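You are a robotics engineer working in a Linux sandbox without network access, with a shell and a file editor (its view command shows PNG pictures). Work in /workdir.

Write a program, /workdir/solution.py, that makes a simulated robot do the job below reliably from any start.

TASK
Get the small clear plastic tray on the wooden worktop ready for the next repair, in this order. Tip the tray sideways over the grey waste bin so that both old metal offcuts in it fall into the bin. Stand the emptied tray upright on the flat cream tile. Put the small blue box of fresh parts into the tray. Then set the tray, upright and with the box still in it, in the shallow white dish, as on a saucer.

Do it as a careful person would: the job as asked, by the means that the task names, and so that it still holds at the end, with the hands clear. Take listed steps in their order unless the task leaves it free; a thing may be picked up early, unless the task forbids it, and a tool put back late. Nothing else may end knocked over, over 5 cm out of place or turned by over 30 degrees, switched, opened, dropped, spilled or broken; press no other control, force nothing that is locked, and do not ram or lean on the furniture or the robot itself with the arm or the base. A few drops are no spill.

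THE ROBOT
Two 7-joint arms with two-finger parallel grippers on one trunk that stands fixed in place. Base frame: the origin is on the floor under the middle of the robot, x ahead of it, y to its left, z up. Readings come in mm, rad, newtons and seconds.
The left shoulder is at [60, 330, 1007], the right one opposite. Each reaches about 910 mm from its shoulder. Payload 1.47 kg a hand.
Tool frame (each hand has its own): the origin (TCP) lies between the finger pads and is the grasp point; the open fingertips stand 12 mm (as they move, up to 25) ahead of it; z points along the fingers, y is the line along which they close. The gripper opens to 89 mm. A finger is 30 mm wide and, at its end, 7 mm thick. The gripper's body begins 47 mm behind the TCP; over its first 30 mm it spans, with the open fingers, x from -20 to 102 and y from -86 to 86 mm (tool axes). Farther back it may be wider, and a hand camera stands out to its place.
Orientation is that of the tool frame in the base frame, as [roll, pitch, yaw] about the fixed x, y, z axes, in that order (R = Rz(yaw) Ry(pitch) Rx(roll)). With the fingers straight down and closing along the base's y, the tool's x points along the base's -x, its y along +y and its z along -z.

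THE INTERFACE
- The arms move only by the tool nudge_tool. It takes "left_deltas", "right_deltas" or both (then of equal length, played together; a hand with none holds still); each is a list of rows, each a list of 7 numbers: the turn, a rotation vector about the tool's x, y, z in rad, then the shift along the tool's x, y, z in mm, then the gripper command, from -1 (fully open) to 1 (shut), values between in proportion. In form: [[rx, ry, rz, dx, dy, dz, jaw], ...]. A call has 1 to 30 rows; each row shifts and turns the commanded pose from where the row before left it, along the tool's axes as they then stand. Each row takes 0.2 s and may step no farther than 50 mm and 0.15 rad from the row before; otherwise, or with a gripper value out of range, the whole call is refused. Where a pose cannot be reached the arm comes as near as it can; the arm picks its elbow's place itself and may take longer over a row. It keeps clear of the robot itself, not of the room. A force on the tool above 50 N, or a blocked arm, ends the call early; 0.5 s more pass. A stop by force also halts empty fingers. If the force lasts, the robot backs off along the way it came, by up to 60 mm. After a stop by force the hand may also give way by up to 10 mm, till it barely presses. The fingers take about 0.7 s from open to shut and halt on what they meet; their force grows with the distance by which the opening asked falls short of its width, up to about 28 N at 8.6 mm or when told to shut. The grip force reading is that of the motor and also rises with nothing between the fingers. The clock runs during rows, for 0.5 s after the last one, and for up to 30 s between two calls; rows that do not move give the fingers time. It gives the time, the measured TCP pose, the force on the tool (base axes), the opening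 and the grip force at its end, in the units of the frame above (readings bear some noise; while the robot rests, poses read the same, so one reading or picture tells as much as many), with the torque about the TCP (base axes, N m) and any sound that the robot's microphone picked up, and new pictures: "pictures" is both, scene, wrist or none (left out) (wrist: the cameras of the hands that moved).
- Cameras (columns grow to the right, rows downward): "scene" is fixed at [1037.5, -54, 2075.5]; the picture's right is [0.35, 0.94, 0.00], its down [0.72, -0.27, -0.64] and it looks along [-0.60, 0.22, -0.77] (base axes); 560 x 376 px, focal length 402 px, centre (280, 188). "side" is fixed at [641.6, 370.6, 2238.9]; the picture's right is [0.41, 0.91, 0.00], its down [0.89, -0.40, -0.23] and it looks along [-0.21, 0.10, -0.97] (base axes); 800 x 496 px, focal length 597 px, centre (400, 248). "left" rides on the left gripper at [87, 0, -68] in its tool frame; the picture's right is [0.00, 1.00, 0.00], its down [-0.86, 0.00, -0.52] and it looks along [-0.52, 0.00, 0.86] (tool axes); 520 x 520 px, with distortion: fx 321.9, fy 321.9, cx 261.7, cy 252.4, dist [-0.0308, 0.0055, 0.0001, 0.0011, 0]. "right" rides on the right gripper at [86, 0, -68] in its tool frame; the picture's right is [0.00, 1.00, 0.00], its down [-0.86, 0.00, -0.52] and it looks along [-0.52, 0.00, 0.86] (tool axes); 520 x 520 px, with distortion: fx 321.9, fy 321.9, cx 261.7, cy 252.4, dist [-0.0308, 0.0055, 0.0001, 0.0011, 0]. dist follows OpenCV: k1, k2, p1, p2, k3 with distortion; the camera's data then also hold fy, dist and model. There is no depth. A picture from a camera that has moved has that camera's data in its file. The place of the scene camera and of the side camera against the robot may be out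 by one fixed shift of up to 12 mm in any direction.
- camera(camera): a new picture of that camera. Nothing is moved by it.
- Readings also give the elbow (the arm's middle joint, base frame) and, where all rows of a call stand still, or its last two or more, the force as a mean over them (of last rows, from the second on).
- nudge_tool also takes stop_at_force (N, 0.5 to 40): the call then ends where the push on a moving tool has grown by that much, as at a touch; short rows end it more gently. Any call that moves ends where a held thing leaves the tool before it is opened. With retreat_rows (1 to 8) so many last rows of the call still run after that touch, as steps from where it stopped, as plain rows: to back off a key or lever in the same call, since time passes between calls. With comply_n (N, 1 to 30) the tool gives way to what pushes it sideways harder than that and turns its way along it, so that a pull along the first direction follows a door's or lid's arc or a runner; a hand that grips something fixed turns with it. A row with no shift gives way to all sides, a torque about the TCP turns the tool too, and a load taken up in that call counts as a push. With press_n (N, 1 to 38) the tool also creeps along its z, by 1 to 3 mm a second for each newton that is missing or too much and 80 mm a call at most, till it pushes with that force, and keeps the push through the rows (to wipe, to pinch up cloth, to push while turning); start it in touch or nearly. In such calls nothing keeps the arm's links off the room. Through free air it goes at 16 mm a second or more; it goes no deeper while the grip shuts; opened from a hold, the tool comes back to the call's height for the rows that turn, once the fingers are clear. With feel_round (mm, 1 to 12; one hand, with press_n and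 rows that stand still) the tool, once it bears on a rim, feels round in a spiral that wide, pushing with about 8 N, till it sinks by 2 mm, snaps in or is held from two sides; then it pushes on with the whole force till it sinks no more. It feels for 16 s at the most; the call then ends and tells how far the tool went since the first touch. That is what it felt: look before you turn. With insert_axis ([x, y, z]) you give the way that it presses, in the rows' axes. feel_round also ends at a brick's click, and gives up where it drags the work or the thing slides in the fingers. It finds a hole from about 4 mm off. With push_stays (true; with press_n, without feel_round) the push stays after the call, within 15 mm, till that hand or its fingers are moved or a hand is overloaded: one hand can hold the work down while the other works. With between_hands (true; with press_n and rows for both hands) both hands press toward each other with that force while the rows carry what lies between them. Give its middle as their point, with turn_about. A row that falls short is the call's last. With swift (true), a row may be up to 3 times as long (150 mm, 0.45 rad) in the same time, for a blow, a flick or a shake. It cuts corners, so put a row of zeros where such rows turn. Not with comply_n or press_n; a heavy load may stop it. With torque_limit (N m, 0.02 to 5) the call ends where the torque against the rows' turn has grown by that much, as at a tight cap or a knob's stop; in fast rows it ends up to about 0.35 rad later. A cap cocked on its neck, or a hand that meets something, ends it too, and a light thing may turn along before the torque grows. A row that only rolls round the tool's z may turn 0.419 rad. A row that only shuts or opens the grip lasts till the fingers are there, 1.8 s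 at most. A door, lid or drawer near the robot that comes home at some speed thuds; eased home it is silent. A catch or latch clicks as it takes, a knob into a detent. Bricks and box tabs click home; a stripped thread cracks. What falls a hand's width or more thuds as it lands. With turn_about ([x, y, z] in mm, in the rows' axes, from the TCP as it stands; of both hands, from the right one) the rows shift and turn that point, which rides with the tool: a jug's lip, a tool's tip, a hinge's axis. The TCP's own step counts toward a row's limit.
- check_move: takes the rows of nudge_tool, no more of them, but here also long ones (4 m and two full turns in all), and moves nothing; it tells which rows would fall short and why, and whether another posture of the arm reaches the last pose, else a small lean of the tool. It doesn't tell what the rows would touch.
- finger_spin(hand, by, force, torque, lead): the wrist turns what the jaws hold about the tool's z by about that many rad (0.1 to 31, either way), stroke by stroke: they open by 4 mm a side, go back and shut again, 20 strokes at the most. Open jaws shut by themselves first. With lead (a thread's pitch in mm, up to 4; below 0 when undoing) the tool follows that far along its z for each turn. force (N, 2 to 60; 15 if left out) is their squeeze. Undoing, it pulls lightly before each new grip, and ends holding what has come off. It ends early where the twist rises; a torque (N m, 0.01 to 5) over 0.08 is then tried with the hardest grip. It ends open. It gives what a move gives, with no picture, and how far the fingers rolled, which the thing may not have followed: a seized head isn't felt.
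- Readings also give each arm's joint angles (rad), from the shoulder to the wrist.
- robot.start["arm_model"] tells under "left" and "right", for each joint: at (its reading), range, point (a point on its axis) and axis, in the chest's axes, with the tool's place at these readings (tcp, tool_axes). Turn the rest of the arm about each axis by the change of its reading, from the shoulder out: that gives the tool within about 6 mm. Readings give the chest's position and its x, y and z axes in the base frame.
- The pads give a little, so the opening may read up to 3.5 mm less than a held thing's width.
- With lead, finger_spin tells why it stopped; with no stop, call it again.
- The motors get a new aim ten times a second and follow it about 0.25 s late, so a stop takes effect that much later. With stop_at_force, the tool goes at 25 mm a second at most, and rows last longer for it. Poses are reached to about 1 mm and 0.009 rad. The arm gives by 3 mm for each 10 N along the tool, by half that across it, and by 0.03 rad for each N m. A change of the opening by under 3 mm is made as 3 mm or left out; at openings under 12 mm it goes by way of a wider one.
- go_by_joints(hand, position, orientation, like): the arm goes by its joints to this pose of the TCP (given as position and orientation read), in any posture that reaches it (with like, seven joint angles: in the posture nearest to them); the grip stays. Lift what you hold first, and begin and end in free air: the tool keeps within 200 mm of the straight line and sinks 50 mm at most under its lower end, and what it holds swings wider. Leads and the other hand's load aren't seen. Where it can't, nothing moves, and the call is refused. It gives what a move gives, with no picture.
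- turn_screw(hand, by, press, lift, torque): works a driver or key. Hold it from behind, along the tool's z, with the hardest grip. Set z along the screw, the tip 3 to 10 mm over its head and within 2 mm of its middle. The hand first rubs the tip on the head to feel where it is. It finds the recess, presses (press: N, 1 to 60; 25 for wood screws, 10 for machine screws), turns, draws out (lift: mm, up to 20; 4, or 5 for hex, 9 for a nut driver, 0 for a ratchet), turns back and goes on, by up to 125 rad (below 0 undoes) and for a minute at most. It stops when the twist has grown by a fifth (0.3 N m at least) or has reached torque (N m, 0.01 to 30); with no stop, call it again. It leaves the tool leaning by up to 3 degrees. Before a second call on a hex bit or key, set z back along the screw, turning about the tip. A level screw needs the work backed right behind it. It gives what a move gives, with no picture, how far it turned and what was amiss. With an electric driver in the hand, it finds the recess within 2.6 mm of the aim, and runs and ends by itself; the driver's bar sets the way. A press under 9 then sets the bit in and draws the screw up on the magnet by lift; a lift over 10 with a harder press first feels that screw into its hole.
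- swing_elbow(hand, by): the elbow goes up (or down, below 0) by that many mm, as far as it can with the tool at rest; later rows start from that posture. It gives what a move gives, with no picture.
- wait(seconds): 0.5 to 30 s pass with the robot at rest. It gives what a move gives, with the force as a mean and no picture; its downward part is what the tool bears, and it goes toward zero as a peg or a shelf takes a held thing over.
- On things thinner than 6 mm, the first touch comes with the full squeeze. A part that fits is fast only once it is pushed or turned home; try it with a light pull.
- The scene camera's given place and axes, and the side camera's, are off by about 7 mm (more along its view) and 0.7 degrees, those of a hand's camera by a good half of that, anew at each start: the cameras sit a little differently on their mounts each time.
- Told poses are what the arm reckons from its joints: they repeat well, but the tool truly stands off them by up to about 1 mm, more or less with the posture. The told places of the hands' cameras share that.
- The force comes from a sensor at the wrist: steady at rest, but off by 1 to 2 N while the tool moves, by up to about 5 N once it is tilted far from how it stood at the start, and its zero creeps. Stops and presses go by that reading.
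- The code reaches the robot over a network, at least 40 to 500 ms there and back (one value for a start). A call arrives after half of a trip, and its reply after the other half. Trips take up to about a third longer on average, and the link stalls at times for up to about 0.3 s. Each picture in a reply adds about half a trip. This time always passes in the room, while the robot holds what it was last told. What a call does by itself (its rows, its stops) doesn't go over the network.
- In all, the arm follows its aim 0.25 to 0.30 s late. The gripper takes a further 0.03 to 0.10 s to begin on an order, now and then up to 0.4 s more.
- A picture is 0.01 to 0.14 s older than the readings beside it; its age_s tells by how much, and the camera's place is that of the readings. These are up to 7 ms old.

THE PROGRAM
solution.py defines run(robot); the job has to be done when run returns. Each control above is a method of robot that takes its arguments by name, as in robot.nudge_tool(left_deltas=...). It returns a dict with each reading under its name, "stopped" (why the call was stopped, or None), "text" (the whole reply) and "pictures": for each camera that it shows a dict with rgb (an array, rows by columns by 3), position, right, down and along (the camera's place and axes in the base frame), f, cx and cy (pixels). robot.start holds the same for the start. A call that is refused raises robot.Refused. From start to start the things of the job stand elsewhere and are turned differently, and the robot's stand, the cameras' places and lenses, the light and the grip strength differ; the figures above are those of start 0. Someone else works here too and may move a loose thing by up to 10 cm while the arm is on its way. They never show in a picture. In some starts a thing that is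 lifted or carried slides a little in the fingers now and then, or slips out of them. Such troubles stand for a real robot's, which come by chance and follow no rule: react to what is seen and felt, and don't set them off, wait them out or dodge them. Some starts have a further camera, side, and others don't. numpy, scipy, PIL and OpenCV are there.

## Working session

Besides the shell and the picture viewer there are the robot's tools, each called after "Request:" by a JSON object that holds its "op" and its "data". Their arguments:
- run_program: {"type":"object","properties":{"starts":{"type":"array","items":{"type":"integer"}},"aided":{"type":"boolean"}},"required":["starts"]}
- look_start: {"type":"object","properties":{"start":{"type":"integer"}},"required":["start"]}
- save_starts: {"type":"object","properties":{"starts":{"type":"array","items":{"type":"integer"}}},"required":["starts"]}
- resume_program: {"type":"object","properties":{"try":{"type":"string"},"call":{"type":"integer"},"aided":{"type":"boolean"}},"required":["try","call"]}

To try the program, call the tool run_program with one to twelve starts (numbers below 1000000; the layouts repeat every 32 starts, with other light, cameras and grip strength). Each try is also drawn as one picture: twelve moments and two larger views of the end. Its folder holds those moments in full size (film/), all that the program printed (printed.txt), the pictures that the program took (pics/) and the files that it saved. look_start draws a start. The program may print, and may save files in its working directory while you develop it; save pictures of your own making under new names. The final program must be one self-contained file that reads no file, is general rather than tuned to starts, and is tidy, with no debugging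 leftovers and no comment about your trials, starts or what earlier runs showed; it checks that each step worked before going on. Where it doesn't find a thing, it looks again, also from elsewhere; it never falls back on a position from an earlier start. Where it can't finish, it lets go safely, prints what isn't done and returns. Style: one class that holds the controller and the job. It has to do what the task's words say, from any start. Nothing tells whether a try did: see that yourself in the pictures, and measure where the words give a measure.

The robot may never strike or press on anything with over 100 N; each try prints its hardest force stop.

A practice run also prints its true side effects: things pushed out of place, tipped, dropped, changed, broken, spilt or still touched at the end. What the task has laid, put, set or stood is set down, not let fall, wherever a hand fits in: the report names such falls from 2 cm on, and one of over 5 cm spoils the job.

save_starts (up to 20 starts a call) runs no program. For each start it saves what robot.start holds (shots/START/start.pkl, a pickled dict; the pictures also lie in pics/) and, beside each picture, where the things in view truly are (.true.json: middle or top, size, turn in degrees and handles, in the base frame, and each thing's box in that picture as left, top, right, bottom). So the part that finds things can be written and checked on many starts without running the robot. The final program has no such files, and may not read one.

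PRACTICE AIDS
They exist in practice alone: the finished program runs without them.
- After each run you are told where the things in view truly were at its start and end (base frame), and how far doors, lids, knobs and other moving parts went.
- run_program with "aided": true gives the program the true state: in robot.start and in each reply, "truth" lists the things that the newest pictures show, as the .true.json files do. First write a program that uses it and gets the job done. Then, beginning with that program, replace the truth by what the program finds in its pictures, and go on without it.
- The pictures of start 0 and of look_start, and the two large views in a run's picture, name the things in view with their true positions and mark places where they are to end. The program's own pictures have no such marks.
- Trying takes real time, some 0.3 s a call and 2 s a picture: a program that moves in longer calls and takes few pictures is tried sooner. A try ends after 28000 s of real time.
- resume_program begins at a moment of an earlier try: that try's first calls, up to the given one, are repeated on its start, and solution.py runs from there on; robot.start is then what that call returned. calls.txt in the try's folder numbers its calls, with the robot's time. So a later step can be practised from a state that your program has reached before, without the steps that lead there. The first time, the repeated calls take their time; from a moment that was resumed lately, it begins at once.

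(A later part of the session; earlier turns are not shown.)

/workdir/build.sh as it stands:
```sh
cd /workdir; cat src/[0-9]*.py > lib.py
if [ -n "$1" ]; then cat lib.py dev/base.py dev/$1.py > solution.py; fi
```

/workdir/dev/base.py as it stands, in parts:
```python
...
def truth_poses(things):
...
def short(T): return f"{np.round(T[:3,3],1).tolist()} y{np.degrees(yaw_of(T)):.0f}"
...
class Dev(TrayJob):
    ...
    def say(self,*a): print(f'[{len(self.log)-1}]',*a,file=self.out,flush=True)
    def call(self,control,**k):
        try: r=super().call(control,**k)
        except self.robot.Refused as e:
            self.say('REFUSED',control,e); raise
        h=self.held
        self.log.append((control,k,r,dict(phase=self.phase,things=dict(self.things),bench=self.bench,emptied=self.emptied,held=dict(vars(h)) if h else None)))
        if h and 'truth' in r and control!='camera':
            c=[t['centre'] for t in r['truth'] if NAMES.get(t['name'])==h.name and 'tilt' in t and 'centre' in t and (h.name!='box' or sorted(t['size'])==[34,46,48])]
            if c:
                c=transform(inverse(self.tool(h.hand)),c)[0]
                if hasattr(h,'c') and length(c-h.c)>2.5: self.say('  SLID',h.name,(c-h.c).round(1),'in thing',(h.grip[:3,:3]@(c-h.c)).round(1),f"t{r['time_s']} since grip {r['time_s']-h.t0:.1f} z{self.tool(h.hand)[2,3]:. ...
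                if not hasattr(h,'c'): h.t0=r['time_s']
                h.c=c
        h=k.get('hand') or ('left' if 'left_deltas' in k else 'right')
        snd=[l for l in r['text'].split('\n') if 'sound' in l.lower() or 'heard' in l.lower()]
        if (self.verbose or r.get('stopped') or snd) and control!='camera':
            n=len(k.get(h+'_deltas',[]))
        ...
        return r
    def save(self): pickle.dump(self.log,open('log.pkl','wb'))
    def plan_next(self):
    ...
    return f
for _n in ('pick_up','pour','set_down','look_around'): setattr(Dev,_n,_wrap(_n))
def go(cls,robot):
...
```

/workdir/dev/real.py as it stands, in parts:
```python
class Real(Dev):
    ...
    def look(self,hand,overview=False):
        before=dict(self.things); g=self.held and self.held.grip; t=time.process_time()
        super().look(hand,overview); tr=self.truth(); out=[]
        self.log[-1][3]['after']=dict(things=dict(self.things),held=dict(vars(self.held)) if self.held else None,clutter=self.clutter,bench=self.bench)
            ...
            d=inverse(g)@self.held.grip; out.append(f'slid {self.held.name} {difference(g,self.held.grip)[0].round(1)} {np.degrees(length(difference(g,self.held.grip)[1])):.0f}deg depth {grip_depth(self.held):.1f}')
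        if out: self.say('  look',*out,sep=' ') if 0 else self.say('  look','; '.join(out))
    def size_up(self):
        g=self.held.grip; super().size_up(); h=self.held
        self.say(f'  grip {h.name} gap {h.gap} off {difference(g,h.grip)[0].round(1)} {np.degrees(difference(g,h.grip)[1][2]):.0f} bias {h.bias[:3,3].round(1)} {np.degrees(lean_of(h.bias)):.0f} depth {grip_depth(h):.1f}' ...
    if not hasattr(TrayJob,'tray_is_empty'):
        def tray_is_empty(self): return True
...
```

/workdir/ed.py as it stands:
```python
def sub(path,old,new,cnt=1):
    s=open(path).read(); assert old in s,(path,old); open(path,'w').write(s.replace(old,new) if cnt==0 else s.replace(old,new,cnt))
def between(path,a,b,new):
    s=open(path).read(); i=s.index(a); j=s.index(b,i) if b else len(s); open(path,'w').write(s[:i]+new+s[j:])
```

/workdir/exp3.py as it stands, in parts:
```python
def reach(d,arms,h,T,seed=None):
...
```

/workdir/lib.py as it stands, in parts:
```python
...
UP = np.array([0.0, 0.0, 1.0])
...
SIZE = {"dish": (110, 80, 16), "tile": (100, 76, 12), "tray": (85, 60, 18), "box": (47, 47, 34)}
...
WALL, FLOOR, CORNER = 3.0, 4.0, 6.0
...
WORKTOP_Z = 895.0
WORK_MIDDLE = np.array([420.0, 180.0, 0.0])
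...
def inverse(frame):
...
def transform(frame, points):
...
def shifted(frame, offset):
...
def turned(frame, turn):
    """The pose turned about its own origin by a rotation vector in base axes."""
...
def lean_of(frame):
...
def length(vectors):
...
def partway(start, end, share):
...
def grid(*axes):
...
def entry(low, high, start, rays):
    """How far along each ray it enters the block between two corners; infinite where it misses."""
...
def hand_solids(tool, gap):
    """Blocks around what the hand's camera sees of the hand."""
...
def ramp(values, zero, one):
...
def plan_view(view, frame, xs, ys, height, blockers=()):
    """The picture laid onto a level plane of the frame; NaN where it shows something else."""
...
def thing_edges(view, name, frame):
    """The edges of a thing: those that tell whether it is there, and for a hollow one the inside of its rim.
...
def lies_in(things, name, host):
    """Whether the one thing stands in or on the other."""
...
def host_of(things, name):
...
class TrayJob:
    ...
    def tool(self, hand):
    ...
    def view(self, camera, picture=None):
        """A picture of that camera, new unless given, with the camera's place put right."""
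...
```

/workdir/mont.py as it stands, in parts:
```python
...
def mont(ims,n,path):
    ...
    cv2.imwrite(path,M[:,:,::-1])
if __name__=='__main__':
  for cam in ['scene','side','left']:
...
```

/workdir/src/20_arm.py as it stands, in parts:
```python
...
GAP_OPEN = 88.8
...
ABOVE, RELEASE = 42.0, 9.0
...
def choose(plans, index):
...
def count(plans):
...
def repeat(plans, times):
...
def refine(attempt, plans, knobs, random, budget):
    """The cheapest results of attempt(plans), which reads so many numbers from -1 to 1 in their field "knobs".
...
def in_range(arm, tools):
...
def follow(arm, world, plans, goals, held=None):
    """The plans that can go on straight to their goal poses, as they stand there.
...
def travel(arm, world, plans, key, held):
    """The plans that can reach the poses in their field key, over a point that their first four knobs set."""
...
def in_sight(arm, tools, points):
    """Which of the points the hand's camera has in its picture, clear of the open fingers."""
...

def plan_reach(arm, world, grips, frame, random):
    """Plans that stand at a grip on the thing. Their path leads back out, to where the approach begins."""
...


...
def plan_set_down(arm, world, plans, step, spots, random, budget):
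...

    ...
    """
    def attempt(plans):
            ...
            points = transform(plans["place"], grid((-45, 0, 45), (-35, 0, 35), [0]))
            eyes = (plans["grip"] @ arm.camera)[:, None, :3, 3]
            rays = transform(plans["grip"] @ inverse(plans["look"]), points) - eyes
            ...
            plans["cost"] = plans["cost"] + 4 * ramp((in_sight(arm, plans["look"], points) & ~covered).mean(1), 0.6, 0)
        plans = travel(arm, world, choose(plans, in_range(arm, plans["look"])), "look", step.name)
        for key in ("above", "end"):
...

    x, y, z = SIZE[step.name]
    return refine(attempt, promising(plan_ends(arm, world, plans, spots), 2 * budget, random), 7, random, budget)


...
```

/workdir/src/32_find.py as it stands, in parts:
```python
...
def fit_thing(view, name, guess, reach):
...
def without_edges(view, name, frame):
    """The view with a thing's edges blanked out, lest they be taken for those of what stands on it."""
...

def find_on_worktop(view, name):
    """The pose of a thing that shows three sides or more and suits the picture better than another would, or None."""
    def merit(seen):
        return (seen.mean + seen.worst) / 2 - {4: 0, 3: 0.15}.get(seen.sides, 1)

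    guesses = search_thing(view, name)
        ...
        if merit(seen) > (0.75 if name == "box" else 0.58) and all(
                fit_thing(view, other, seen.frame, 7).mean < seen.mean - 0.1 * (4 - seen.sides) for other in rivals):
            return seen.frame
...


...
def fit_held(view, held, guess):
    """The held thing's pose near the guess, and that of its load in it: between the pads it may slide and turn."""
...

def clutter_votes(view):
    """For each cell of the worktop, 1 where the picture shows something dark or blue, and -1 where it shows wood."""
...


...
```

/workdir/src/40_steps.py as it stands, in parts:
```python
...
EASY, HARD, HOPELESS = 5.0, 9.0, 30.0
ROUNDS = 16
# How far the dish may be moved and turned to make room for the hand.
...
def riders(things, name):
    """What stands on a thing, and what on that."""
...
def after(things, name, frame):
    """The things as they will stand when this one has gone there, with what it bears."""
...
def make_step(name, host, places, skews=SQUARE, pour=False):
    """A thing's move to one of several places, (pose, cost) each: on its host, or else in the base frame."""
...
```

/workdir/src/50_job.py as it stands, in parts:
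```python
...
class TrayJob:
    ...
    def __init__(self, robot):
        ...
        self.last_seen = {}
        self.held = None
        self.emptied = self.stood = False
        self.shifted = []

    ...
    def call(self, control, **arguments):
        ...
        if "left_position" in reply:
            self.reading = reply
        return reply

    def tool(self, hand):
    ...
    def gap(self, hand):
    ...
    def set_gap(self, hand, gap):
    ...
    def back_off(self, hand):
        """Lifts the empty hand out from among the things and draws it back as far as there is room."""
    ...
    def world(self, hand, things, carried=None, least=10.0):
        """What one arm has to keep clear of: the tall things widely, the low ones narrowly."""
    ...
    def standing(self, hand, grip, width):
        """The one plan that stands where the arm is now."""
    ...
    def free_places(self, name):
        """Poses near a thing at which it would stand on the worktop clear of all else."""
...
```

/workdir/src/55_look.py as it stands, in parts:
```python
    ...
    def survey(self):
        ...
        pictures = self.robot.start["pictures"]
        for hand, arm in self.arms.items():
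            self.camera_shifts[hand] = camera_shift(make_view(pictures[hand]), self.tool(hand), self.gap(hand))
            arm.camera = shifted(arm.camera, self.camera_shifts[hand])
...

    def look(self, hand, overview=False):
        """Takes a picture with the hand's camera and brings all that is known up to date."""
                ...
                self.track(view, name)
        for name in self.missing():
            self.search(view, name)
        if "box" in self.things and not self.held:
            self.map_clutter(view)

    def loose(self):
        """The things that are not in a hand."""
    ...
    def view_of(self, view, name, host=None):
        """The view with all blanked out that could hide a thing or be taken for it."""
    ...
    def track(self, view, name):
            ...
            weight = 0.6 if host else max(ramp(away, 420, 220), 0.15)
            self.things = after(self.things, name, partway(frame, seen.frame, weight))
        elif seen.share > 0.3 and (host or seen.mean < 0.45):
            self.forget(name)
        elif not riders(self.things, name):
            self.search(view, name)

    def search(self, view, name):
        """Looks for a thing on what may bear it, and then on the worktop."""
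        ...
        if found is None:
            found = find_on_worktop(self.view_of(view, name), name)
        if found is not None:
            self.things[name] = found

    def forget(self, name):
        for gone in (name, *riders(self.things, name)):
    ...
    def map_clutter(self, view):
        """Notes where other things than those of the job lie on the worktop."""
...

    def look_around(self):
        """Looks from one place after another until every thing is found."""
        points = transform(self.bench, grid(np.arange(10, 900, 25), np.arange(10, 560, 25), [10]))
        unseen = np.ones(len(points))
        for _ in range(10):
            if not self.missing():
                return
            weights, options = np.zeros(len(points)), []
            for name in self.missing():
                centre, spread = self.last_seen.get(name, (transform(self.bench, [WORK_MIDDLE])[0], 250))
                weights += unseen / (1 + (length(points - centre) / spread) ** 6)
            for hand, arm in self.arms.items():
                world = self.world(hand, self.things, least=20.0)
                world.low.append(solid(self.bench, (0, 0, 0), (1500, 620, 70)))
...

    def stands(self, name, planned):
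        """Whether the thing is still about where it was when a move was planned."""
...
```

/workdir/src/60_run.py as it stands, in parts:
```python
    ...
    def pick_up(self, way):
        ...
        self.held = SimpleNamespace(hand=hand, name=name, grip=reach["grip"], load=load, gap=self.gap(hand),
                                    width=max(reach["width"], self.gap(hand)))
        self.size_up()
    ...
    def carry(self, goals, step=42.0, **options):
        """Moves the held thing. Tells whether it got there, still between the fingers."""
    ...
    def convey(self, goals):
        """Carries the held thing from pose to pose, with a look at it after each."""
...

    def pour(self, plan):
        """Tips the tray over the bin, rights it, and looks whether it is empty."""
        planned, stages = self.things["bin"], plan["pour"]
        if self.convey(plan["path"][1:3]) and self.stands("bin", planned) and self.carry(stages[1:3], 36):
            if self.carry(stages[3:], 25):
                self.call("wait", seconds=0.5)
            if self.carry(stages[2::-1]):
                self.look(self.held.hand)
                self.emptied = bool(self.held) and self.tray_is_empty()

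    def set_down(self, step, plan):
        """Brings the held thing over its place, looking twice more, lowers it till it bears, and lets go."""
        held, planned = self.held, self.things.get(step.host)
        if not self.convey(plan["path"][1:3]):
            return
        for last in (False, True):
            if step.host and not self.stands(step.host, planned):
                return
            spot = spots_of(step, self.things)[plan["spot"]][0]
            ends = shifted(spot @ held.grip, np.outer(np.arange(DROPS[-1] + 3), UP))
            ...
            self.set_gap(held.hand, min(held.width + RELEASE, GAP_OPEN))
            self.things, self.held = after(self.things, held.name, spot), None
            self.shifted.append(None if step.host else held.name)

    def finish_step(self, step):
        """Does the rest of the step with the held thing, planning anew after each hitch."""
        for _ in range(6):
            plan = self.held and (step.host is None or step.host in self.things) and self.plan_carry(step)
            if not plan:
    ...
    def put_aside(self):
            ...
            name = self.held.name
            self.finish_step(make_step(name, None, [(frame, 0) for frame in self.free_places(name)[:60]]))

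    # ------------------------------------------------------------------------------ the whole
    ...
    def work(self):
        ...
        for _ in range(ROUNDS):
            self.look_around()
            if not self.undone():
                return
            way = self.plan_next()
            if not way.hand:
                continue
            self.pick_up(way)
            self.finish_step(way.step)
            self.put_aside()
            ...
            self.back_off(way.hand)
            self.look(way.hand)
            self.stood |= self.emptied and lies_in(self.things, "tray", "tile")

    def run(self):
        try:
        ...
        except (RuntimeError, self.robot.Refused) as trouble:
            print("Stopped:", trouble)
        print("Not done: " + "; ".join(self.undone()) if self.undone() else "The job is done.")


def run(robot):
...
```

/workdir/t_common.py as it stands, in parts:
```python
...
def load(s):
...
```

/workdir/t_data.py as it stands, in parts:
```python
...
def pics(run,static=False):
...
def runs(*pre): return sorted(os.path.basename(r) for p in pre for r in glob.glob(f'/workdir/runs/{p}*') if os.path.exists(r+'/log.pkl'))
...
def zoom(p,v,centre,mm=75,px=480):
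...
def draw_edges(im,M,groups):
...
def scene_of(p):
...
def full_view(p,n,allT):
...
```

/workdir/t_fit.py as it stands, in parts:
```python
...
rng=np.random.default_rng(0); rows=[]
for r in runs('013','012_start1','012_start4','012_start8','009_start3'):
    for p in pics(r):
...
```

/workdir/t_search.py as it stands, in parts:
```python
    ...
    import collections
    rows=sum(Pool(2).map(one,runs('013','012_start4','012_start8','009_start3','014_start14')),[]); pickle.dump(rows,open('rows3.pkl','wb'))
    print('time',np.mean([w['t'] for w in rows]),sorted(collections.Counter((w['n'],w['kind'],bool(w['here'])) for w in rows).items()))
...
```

```bash
cd /workdir; export OMP_NUM_THREADS=1 OPENBLAS_NUM_THREADS=1
cat > /tmp/r.py <<'E'
import sys; sys.path.insert(0,'/workdir')
from t_look import *
ims=[]
for w in pickle.load(open('/workdir/rows3.pkl','rb')):
    if w['kind']=='wrong' and (w['here'] or w['n']!='box'):
        p=[p for p in pics(w['r']) if p.i==w['i']][0]; T,allT=scene_of(p); v=full_view(p,None,{'bin':allT['bin']}); im,M=zoom(p,v,w['frame'][:3,3],90,360); draw_edges(im,M,thing_edges(v,w['n'],w['frame'])); ims.append(im)
mont(ims,4,'/workdir/view/m.png')
E
python /tmp/r.py
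```

```text
(no output)
```

View /workdir/view/m.png

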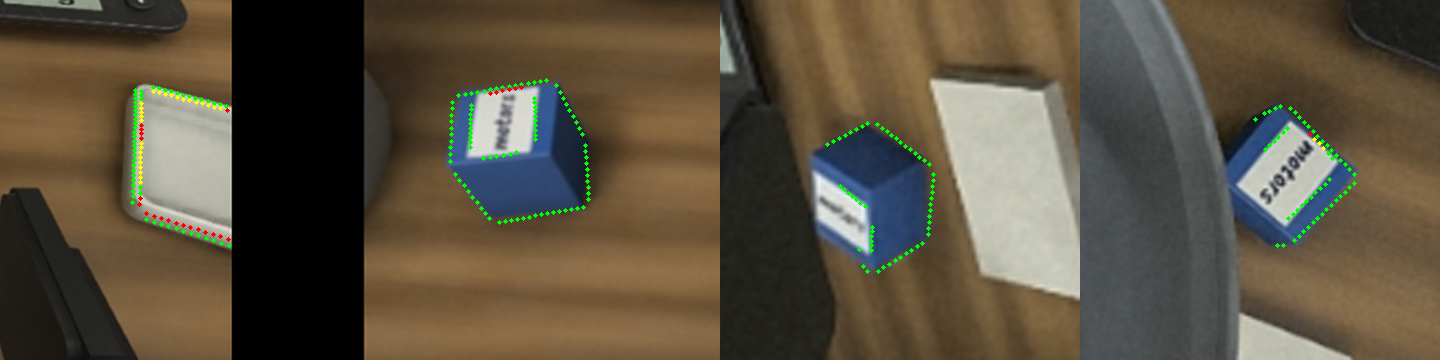

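```bash
cd /workdir; export OMP_NUM_THREADS=1 OPENBLAS_NUM_THREADS=1
python - <<'E'
from ed import *
f='src/32_find.py'
sub(f,'''def find_on_worktop(view, name):
    """The pose of a thing that shows three sides or more and suits the picture better than another would, or None."""
    def merit(seen):
        return (seen.mean + seen.worst) / 2 - {4: 0, 3: 0.15}.get(seen.sides, 1)
''','''def find_on_worktop(view, name, sides=4):
    """The pose of a thing that shows so many sides and suits the picture better than another would, or None."""
    def merit(seen):
        return (seen.mean + seen.worst) / 2 * (seen.sides >= sides) - 0.1 * (4 - seen.sides)
''')
sub(f,"< seen.mean - 0.1 * (4 - seen.sides) for","< seen.mean for")
f='src/55_look.py'
sub(f,"""            found = find_on_worktop(self.view_of(view, name), name)
""","""            mistakable = name != "box" and set(self.missing()) - {name, "box"}
            found = find_on_worktop(self.view_of(view, name), name, 4 if mistakable else 3)
""")
sub(f,"""        for name in self.missing():
            self.search(view, name)
""","""        missing = []
        while missing != self.missing():
            missing = self.missing()
            for name in missing:
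                self.search(view, name)
""")
E
sh build.sh real
cat > t_empty.py <<'E'
from t_data import *
from mont import mont
def cases():
    for r in runs('013','014','012_start1'):
        P=[p for p in pics(r) if p.held and p.held.name=='tray' and p.held.load is None and lean_of(p.tool@inverse(p.held.grip))<.3]
        for p in P:
            v=view_of(p); v.blockers=hand_solids(p.tool,p.gap+9*(p.held.width>6)); p.held.gap=p.gap
            F=fit_held(v,p.held,p.tool@inverse(p.held.grip)).frame
            yield p,v,F,sum('offcut' in t['name'] and length(np.array(t['centre'])-F[:3,3])<60 for t in p.raw)
if __name__=='__main__':
    C=[(p.run,p.i,p.phase,p.emptied,v,F,n) for p,v,F,n in cases()]; pickle.dump(C,open('empty.pkl','wb')); ims=[]; last=None
    for r,i,ph,em,v,F,n in C:
        if ph!='pour': continue
        last=r
        xs,ys=np.arange(-44,44,.5),np.arange(-31,31,.5); t,l=plan_view(v,F,xs,ys,5.5,v.blockers); l=l-np.nanmedian(l); t=t-np.nanmedian(t)
        im=np.hstack([np.nan_to_num(128+250*l),np.nan_to_num(128+700*t)]).clip(0,255).astype(np.uint8); im=cv2.cvtColor(im,cv2.COLOR_GRAY2RGB); cv2.putText(im,f'{r[2:]} {i} n{n}',(2,12),0,.4,(255,0,255),1); ims.append((r,im))
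    keep=[im for k,(r,im) in enumerate(ims) if k==0 or ims[k-1][0]!=r or k==len(ims)-1 or ims[k+1][0]!=r]
    mont(keep[:36],6,'view/m.png')
E
python t_empty.py
```

```text
(no output)
```

View /workdir/view/m.png

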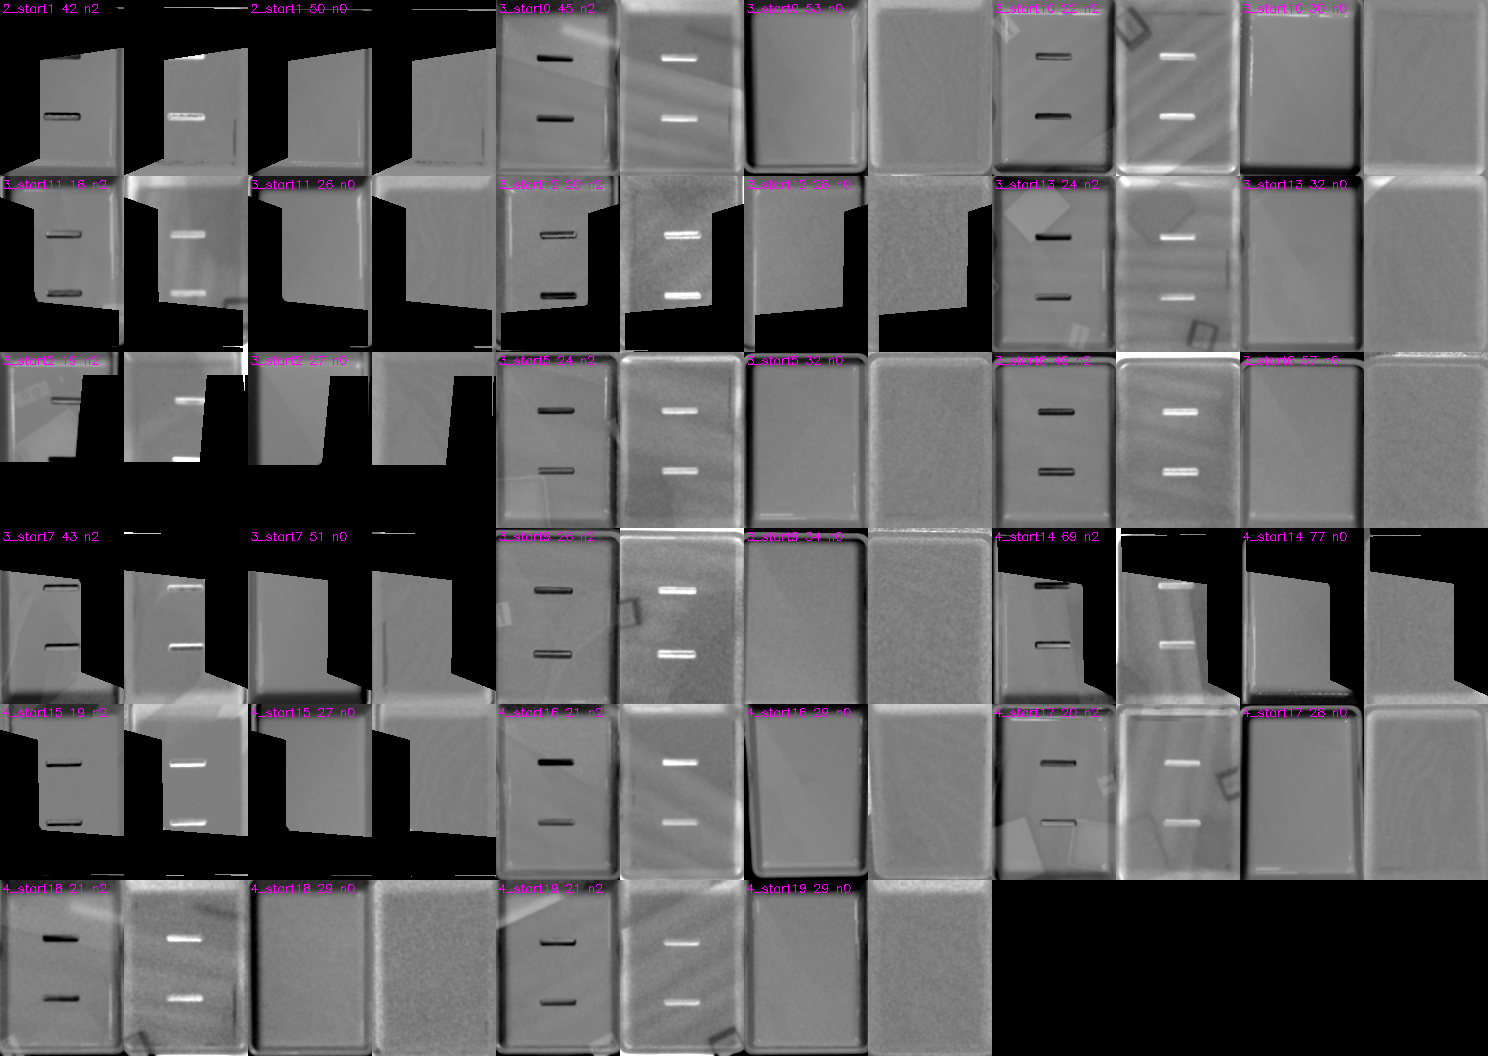

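```bash
cd /workdir; export OMP_NUM_THREADS=1 OPENBLAS_NUM_THREADS=1
python - <<'E'
from ed import *
sub('src/32_find.py','def clutter_votes','''def litter(view, frame):
    """The largest patch on the tray's floor, in mm2, that is narrow, warmer and darker; and the share of floor shown."""
    x, y, _ = SIZE["tray"]
    xs, ys = np.arange(-x / 2 - 8, x / 2 + 8, 0.5), np.arange(-y / 2 - 8, y / 2 + 8, 0.5)
    tint, light = plan_view(view, frame, xs, ys, FLOOR + 1.5, view.blockers)
    floor = np.outer(np.abs(xs) < x / 2 - WALL, np.abs(ys) < y / 2 - WALL)
    shown = floor & np.isfinite(tint)
    disc = cv2.getStructuringElement(cv2.MORPH_ELLIPSE, (17, 17))
    warmer, darker = (cv2.GaussianBlur(cv2.morphologyEx(np.nan_to_num(values, nan=9), cv2.MORPH_TOPHAT, disc), (0, 0), 1.5)
                      for values in (tint, -light))
    marked = shown & (warmer > 0.06) & (darker > 0.05)
    areas = cv2.connectedComponentsWithStats(marked.astype(np.uint8))[2][1:, cv2.CC_STAT_AREA]
    return areas.max(initial=0) / 4, shown.sum() / floor.sum()


def clutter_votes''')
E
sh build.sh real
cat > t_empty2.py <<'E'
from t_data import *
from mont import mont
rows=[]
for r,i,ph,em,v,F,n in pickle.load(open('empty.pkl','rb')):
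    rows.append(('held',n,*litter(v,F),r,i,v,F))
for r in runs('013','014','012_start1','012_start4','012_start8'):
    for p in pics(r):
        if p.held and p.held.name=='tray' or 'tray' not in p.true: continue
        T,allT=scene_of(p)
        if lies_in(allT,'box','tray') or p.held: continue
        v=full_view(p,'tray',{k:f for k,f in allT.items() if k!='tile'}); host=host_of(allT,'tray')
        F=fit_thing(without_edges(v,'tile',allT['tile']) if host else v,'tray',T['tray'],5).frame; d=length(F[:3,3]-v.camera[:3,3])
        if d<420: rows.append(('tile' if host else 'top',sum('offcut' in t['name'] and length(np.array(t['centre'])-F[:3,3])<60 for t in p.raw),*litter(v,F),r,p.i,v,F))
for k in ('held','top','tile'):
    for full in (0,1):
        a=np.array([w[2:4] for w in rows if w[0]==k and (w[1]>0)==full and w[3]>.3])
        if len(a): print(k,full,len(a),'area',np.sort(a[:,0])[:6] if full else np.sort(a[:,0])[-6:],np.median(a[:,0]),'share',np.percentile(a[:,1],[0,25,50]))
bad=sorted([w for w in rows if not w[1] and w[3]>.3],key=lambda w:-w[2])[:6]+[w for w in rows if w[1] and w[0]=='tile'][:2]+sorted([w for w in rows if w[1] and w[3]>.3],key=lambda w:w[2])[:4]; ims=[]
for k,n,a,s,r,i,v,F in bad:
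    xs,ys=np.arange(-44,44,.5),np.arange(-31,31,.5); t,l=plan_view(v,F,xs,ys,5.5,v.blockers); l=l-np.nanmedian(l); t=t-np.nanmedian(t)
    im=np.hstack([np.nan_to_num(128+250*l),np.nan_to_num(128+700*t)]).clip(0,255).astype(np.uint8); im=cv2.cvtColor(im,cv2.COLOR_GRAY2RGB); cv2.putText(im,f'{r[2:]} {i} {k} n{n} a{a:.0f}',(2,12),0,.4,(255,0,255),1); ims.append(im)
mont(ims,6,'view/m.png')
E
python t_empty2.py
```

```text
held 0 67 area [ 26.5   41.25  53.75  54.5   80.5  151.75] 9.5 share [0.45 0.59 1.  ]
held 1 57 area [26.5  29.75 33.5  33.75 35.75 40.25] 62.0 share [0.45 0.59 1.  ]
top 1 51 area [0.   0.   0.   0.   0.   1.25] 37.25 share [0.37 0.87 1.  ]
tile 0 27 area [ 9.    9.25 17.   18.   18.25 50.5 ] 0.0 share [0.32 0.95 1.  ]
tile 1 2 area [ 4.   12.75] 8.375 share [0.98 0.99 0.99]
```

View /workdir/view/m.png

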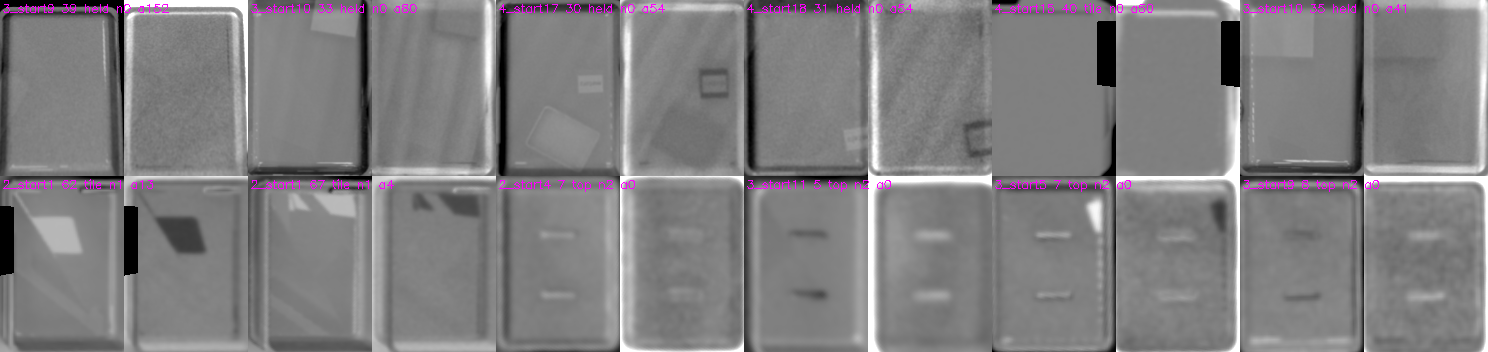

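```bash
cd /workdir; export OMP_NUM_THREADS=1 OPENBLAS_NUM_THREADS=1
python - <<'E'
from ed import *
between('src/32_find.py','def litter','def clutter_votes','''def litter(view, frame):
    """The largest patch on the tray's floor, in mm2, that is warmer than its surroundings, narrow and short."""
    x, y, _ = SIZE["tray"]
    xs, ys = np.arange(-x / 2 - 8, x / 2 + 8, 0.5), np.arange(-y / 2 - 8, y / 2 + 8, 0.5)
    tint, _ = plan_view(view, frame, xs, ys, FLOOR + 1.5, view.blockers)
    shown = np.outer(np.abs(xs) < x / 2 - WALL, np.abs(ys) < y / 2 - WALL) & np.isfinite(tint)
    tint = cv2.GaussianBlur(np.nan_to_num(tint, nan=1), (0, 0), 1.5)
    backdrop = np.max([cv2.morphologyEx(tint, cv2.MORPH_OPEN, np.ones(shape)) for shape in ((15, 15), (55, 1), (1, 55))], 0)
    marked = shown & (tint > backdrop + 0.04)
    return cv2.connectedComponentsWithStats(marked.astype(np.uint8))[2][1:, cv2.CC_STAT_AREA].max(initial=0) / 4


''')
sub('t_empty2.py','*litter(v,F)','litter(v,F),1',0)
E
sh build.sh real; python t_empty2.py; for r in runs/012_start1 runs/013_* runs/014_*; do echo -n "$(basename $r | cut -c3-): $(grep -o 'heard.*' $r/dev.txt | tr '\n' '|')  "; done
```

```text
held 0 67 area [2.5  2.75 3.25 3.75 5.75 8.  ] 0.0 share [1. 1. 1.]
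held 1 57 area [0.   0.   0.   0.75 1.   1.5 ] 70.5 share [1. 1. 1.]
top 0 7 area [0. 0. 0. 0. 0. 0.] 0.0 share [1. 1. 1.]
top 1 53 area [0. 0. 0. 0. 0. 0.] 53.0 share [1. 1. 1.]
tile 0 62 area [0.   0.   0.   0.5  0.5  0.75] 0.0 share [1. 1. 1.]
tile 1 2 area [0. 4.] 2.0 share [1. 1. 1.]
2_start1: heard: thud|  3_start0: heard: thud, thud|  3_start10: heard: thud, thud|  3_start11: heard: thud, thud|  3_start12: heard: thud, thud, thud|  3_start13: heard: thud, thud|  3_start2: heard: thud|  3_start5: heard: thud, thud|  3_start6: heard: thud, thud|  3_start7: heard: thud, thud|  3_start9: heard: thud, thud|  4_start14: heard: thud, thud|  4_start15: heard: thud, thud|  4_start16: heard: thud, thud|  4_start17: heard: thud, thud|  4_start18: heard: thud, thud|  4_start19: heard: thud, thud|  
```

View /workdir/view/m.png

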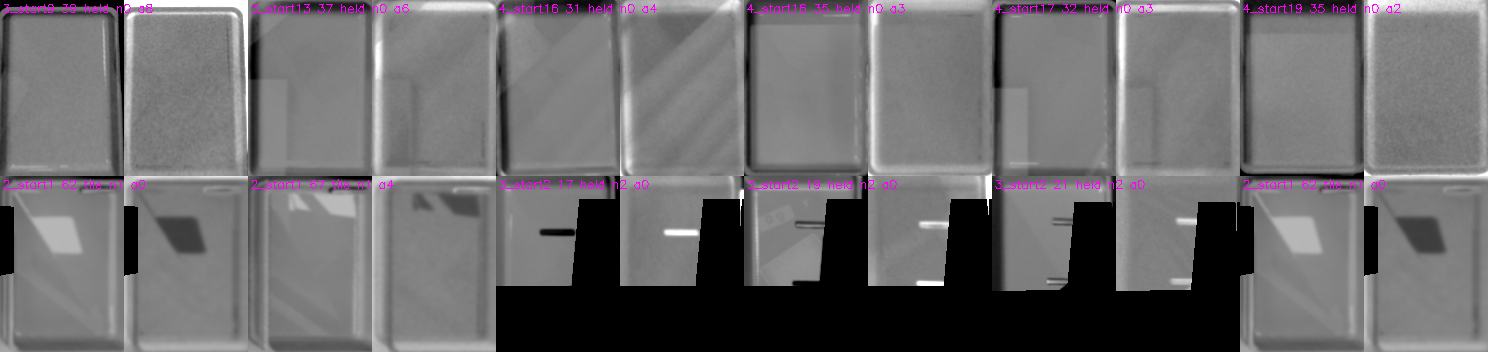

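```bash
cd /workdir; export OMP_NUM_THREADS=1 OPENBLAS_NUM_THREADS=1
python - <<'E'
import pickle
log=pickle.load(open('runs/014_start16/log.pkl','rb')); print([{k:v for k,v in e[2].items() if not k.startswith(('left','right','text','truth','chest'))} for e in log if 'heard' in e[2]['text']])
from ed import *
f='src/32_find.py'
sub(f,"np.nan_to_num(tint, nan=1)","np.nan_to_num(tint, nan=np.median(tint[shown]) if shown.any() else 0)")
sub(f,'''def litter(view, frame):
    """The largest patch on the tray's floor, in mm2, that is warmer than its surroundings, narrow and short."""''','''def shows_offcut(view, frame):
    """Whether the tray's floor shows a short and narrow patch that is warmer than its surroundings."""''')
sub(f,'''    return cv2.connectedComponentsWithStats(marked.astype(np.uint8))[2][1:, cv2.CC_STAT_AREA].max(initial=0) / 4''','''    return bool((cv2.connectedComponentsWithStats(marked.astype(np.uint8))[2][1:, cv2.CC_STAT_AREA] > 60).any())''')
f='src/20_arm.py'
sub(f,'''def plan_reach(''','''def in_sight_past(arm, tools, points, grips, held):
    """The same for a hand that holds a thing."""
    x, y, z = SIZE[held]
    eyes = (grips @ arm.camera)[:, None, :3, 3]
    rays = transform(grips @ inverse(tools), points) - eyes
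    return in_sight(arm, tools, points) & (entry((-x / 2, -y / 2, 0), (x / 2, y / 2, z), eyes, rays) > 1)


def plan_reach(''')
between(f,'''            eyes = (plans["grip"] @ arm.camera)''','''        plans = travel(arm, world, choose(plans, in_range(arm, plans["look"]))''','''            shown = in_sight_past(arm, plans["look"], points, plans["grip"], step.name)
            plans["cost"] = plans["cost"] + 4 * ramp(shown.mean(1), 0.6, 0)
''')
sub(f,'''    x, y, z = SIZE[step.name]
    return refine(''','''    return refine(''')
f='src/50_job.py'
sub(f,'''        self.held = None
        self.emptied = self.stood = False
''','''        self.unchecked = set()
        self.held = None
        self.thuds = self.pours = 0
        self.emptied = self.stood = False
''')
f='src/55_look.py'
sub(f,'''        if "box" in self.things and not self.held:
            self.map_clutter(view)
''','''        if "box" in self.things and not self.held:
            self.map_clutter(view)
        return view
''')
sub(f,'''            self.things = after(self.things, name, partway(frame, seen.frame, weight))
''','''            self.things = after(self.things, name, partway(frame, seen.frame, weight))
            if seen.sides >= 3:
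                self.unchecked.discard(name)
''')
sub(f,'''            self.things[name] = found
''','''            self.things[name] = found
            self.unchecked.discard(name)
''')
between(f,'    def look_around','            for hand, arm in self.arms.items():\n                world','''    def look_around(self):
        """Looks from one place after another until every thing is found, and seen where it was set down."""
        points = transform(self.bench, grid(np.arange(10, 900, 25), np.arange(10, 560, 25), [10]))
        unseen = np.ones(len(points))
        for _ in range(10):
            wanted = self.unchecked.union(self.missing())
            if not wanted:
                return
            weights, options = np.zeros(len(points)), []
            for name in wanted:
                centre, spread = self.last_seen.get(name, (transform(self.bench, [WORK_MIDDLE])[0], 250))
                weights += unseen / (1 + (length(points - centre) / spread) ** 6)
''')
sub(f,'''    def stands(''','''    def peek(self, name):
        """Moves the held thing about so that the camera can look past it for a missing thing."""
        points = self.last_seen[name][0] + grid(*[np.linspace(-120, 120, 9)] * 2, [10])
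        unseen = np.ones(len(points))
        for _ in range(6):
            if name in self.things or not self.held:
                return
            held, arm = self.held, self.arms[self.held.hand]
            plans = repeat(self.standing(held.hand, held.grip, held.width), 200)
            goals = turned(plans["tool"], np.outer(self.random.uniform(-0.6, 0.6, 200), UP))
            goals = shifted(goals, self.random.uniform((-130, -130, 0), (130, 130, 0), (200, 3)))
            goals[:, 2, 3] = WORKTOP_Z + self.random.uniform(120, 260, 200)
            plans = follow(arm, self.world(held.hand, self.things, held.name), plans, goals, held.name)
            if count(plans):
                shown = in_sight_past(arm, plans["tool"], points, plans["grip"], held.name)
                best = (shown @ unseen - 3 * plans["cost"]).argmax()
                unseen[shown[best]] *= 0.3
                self.convey([plans["tool"][best]])

    def stands(''')
f='src/60_run.py'
between(f,'    def pour(','    def set_down','''    def pour(self, plan):
        """Tips the tray over the bin and rights it. It counts as empty when nothing shows in it and
        both offcuts were heard to land, or when it has been tipped once more."""
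        planned, stages = self.things["bin"], plan["pour"]
        if not (self.convey(plan["path"][1:3]) and self.stands("bin", planned)):
            return
        self.thuds = self.thuds if self.pours else 0
        if self.carry(stages[1:3], 36) and self.carry(stages[3:], 25):
            self.call("wait", seconds=0.5)
            self.pours += 1
        if self.carry(stages[2::-1]):
            self.emptied = self.pours >= 2 or self.pours == 1 and self.thuds >= 2
            self.check_empty(self.look(self.held.hand))

    def check_empty(self, view):
        if self.emptied and self.pours < MOST_POURS and "tray" in self.things and not riders(self.things, "tray"):
            self.emptied = not shows_offcut(view, self.things["tray"])

''')
sub(f,'''            self.things, self.held = after(self.things, held.name, spot), None
''','''            self.things, self.held = after(self.things, held.name, spot), None
            for name in (held.name, *riders(self.things, held.name)):
                self.unchecked.add(name)
                self.last_seen[name] = spot[:3, 3], 60
''')
sub(f,'''            plan = self.held and (''','''            if self.held and step.host in self.missing() and self.emptied:
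                self.peek(step.host)
            plan = self.held and (''')
sub(f,'''            self.finish_step(make_step(name, None, [(frame, 0) for frame in self.free_places(name)[:60]]))
''','''            places = [(frame, 0) for frame in self.free_places(name)[:60]]
            self.finish_step(make_step(name, None, places + [(self.held.origin, 0)]))

    def let_go(self):
        """The last resort: feels its way back to where the held thing stood, and leaves it there."""
        held = self.held
        if held:
            down = held.origin @ held.grip
            over = shifted(down, max(self.tool(held.hand)[2, 3] - down[2, 3], ABOVE) * UP)
            if self.carry([over], 10, stop_at_force=8):
                self.carry([down], 5, stop_at_force=4)
            self.set_gap(held.hand, min(held.width + RELEASE, GAP_OPEN))
            self.held = None
            self.back_off(held.hand)
''')
sub(f,'''                                    width=max(reach["width"], self.gap(hand)))''','''                                    width=max(reach["width"], self.gap(hand)), origin=self.things[name])''')
sub(f,'''            if not way.hand:
                continue
''','''            if not way.hand:
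                self.forget(way.step.name)
                continue
''')
sub(f,'''            self.look(way.hand)
            self.stood |= self.emptied and lies_in(self.things, "tray", "tile")
''','''            self.check_empty(self.look(way.hand))
''')
sub(f,'''            self.look_around()
''','''            self.look_around()
            self.stood |= self.emptied and lies_in(self.things, "tray", "tile")
''')
sub(f,'''            print("Stopped:", trouble)
''','''            print("Stopped:", trouble)
            self.let_go()
''')
sub('src/40_steps.py','ROUNDS = 16','ROUNDS, MOST_POURS = 16, 4')
sub('src/50_job.py','''            self.reading = reply
''','''            self.reading = reply
        self.thuds += reply["text"].count("thud")
''')
f='dev/real.py'
sub(f,"        super().look(hand,overview); tr","        view=super().look(hand,overview); tr")
sub(f,"""        if out: self.say('  look',*out,sep=' ') if 0 else self.say('  look','; '.join(out))
""","""        if out: self.say('  look','; '.join(out))
        return view
    def check_empty(self,view):
        e=self.emptied; super().check_empty(view)
        if self.pours and not self.emptied: self.say('NOT EMPTY',e,self.thuds,self.pours)
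""")
between(f,"    if not hasattr(TrayJob","def run(","")
sub('dev/base.py',"('pick_up','pour','set_down','look_around')","('pick_up','pour','set_down','look_around','peek','let_go')")
sub('dev/base.py',"        self.log.append(","        if 'truth' in r: self.watch_truth(r)\n        self.log.append(")
sub('dev/base.py',"    def save(self)","""    def watch_truth(self,r):
        seen=self.__dict__.setdefault('seen',{}); held=self.held and (self.held.name,'box' if self.held.load is not None else '') or ()
        for n,f in truth_poses(r['truth']).items():
            if n in held or n in self.unchecked: seen.pop(n,None); continue
            if n in seen and length((f-seen[n])[:3,3])>8: self.say('MOVED',n,short(seen[n]),'->',short(f),self.phase)
            seen[n]=f
        for n in held: seen.pop(n,None)
    def save(self)""")
E
cat > d.sh <<'E'
# dev log without the quiet lines
for r in "$@"; do echo "== $r"; grep -vE 'the force on the tool changed|\] (pick_up|pour|set_down)$|dish cost .* None$|  pour c|heard: thud, thud$|   grip .* off \[ *-?[01]\.[0-9]* +-?[01]\.[0-9]* +-?[01]\.[0-9]* *\]' runs/$(echo $r | sed 's/_/_start/')/dev.txt | sed -E 's/ p\[.*F\[[^]]*\]//; s/found ([a-z]+) \[[^]]*\] y-?[0-9]+/+\1/g; s/  +/ /g' | grep -v 'look +dish; +tile; +tray; +box$' | cut -c1-150 | uniq | awk '/PLAN/{printf "%s %s%s%s%s%s%s | ",$1,$3,$4,$5,$6,$7,$8; next} {print}'; done
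E
sh build.sh real; python -c "import solution"
```

```text
[{'stopped': None, 'time_s': 51.8, 'heard': 'thud, thud', 'pictures': {}}]
```

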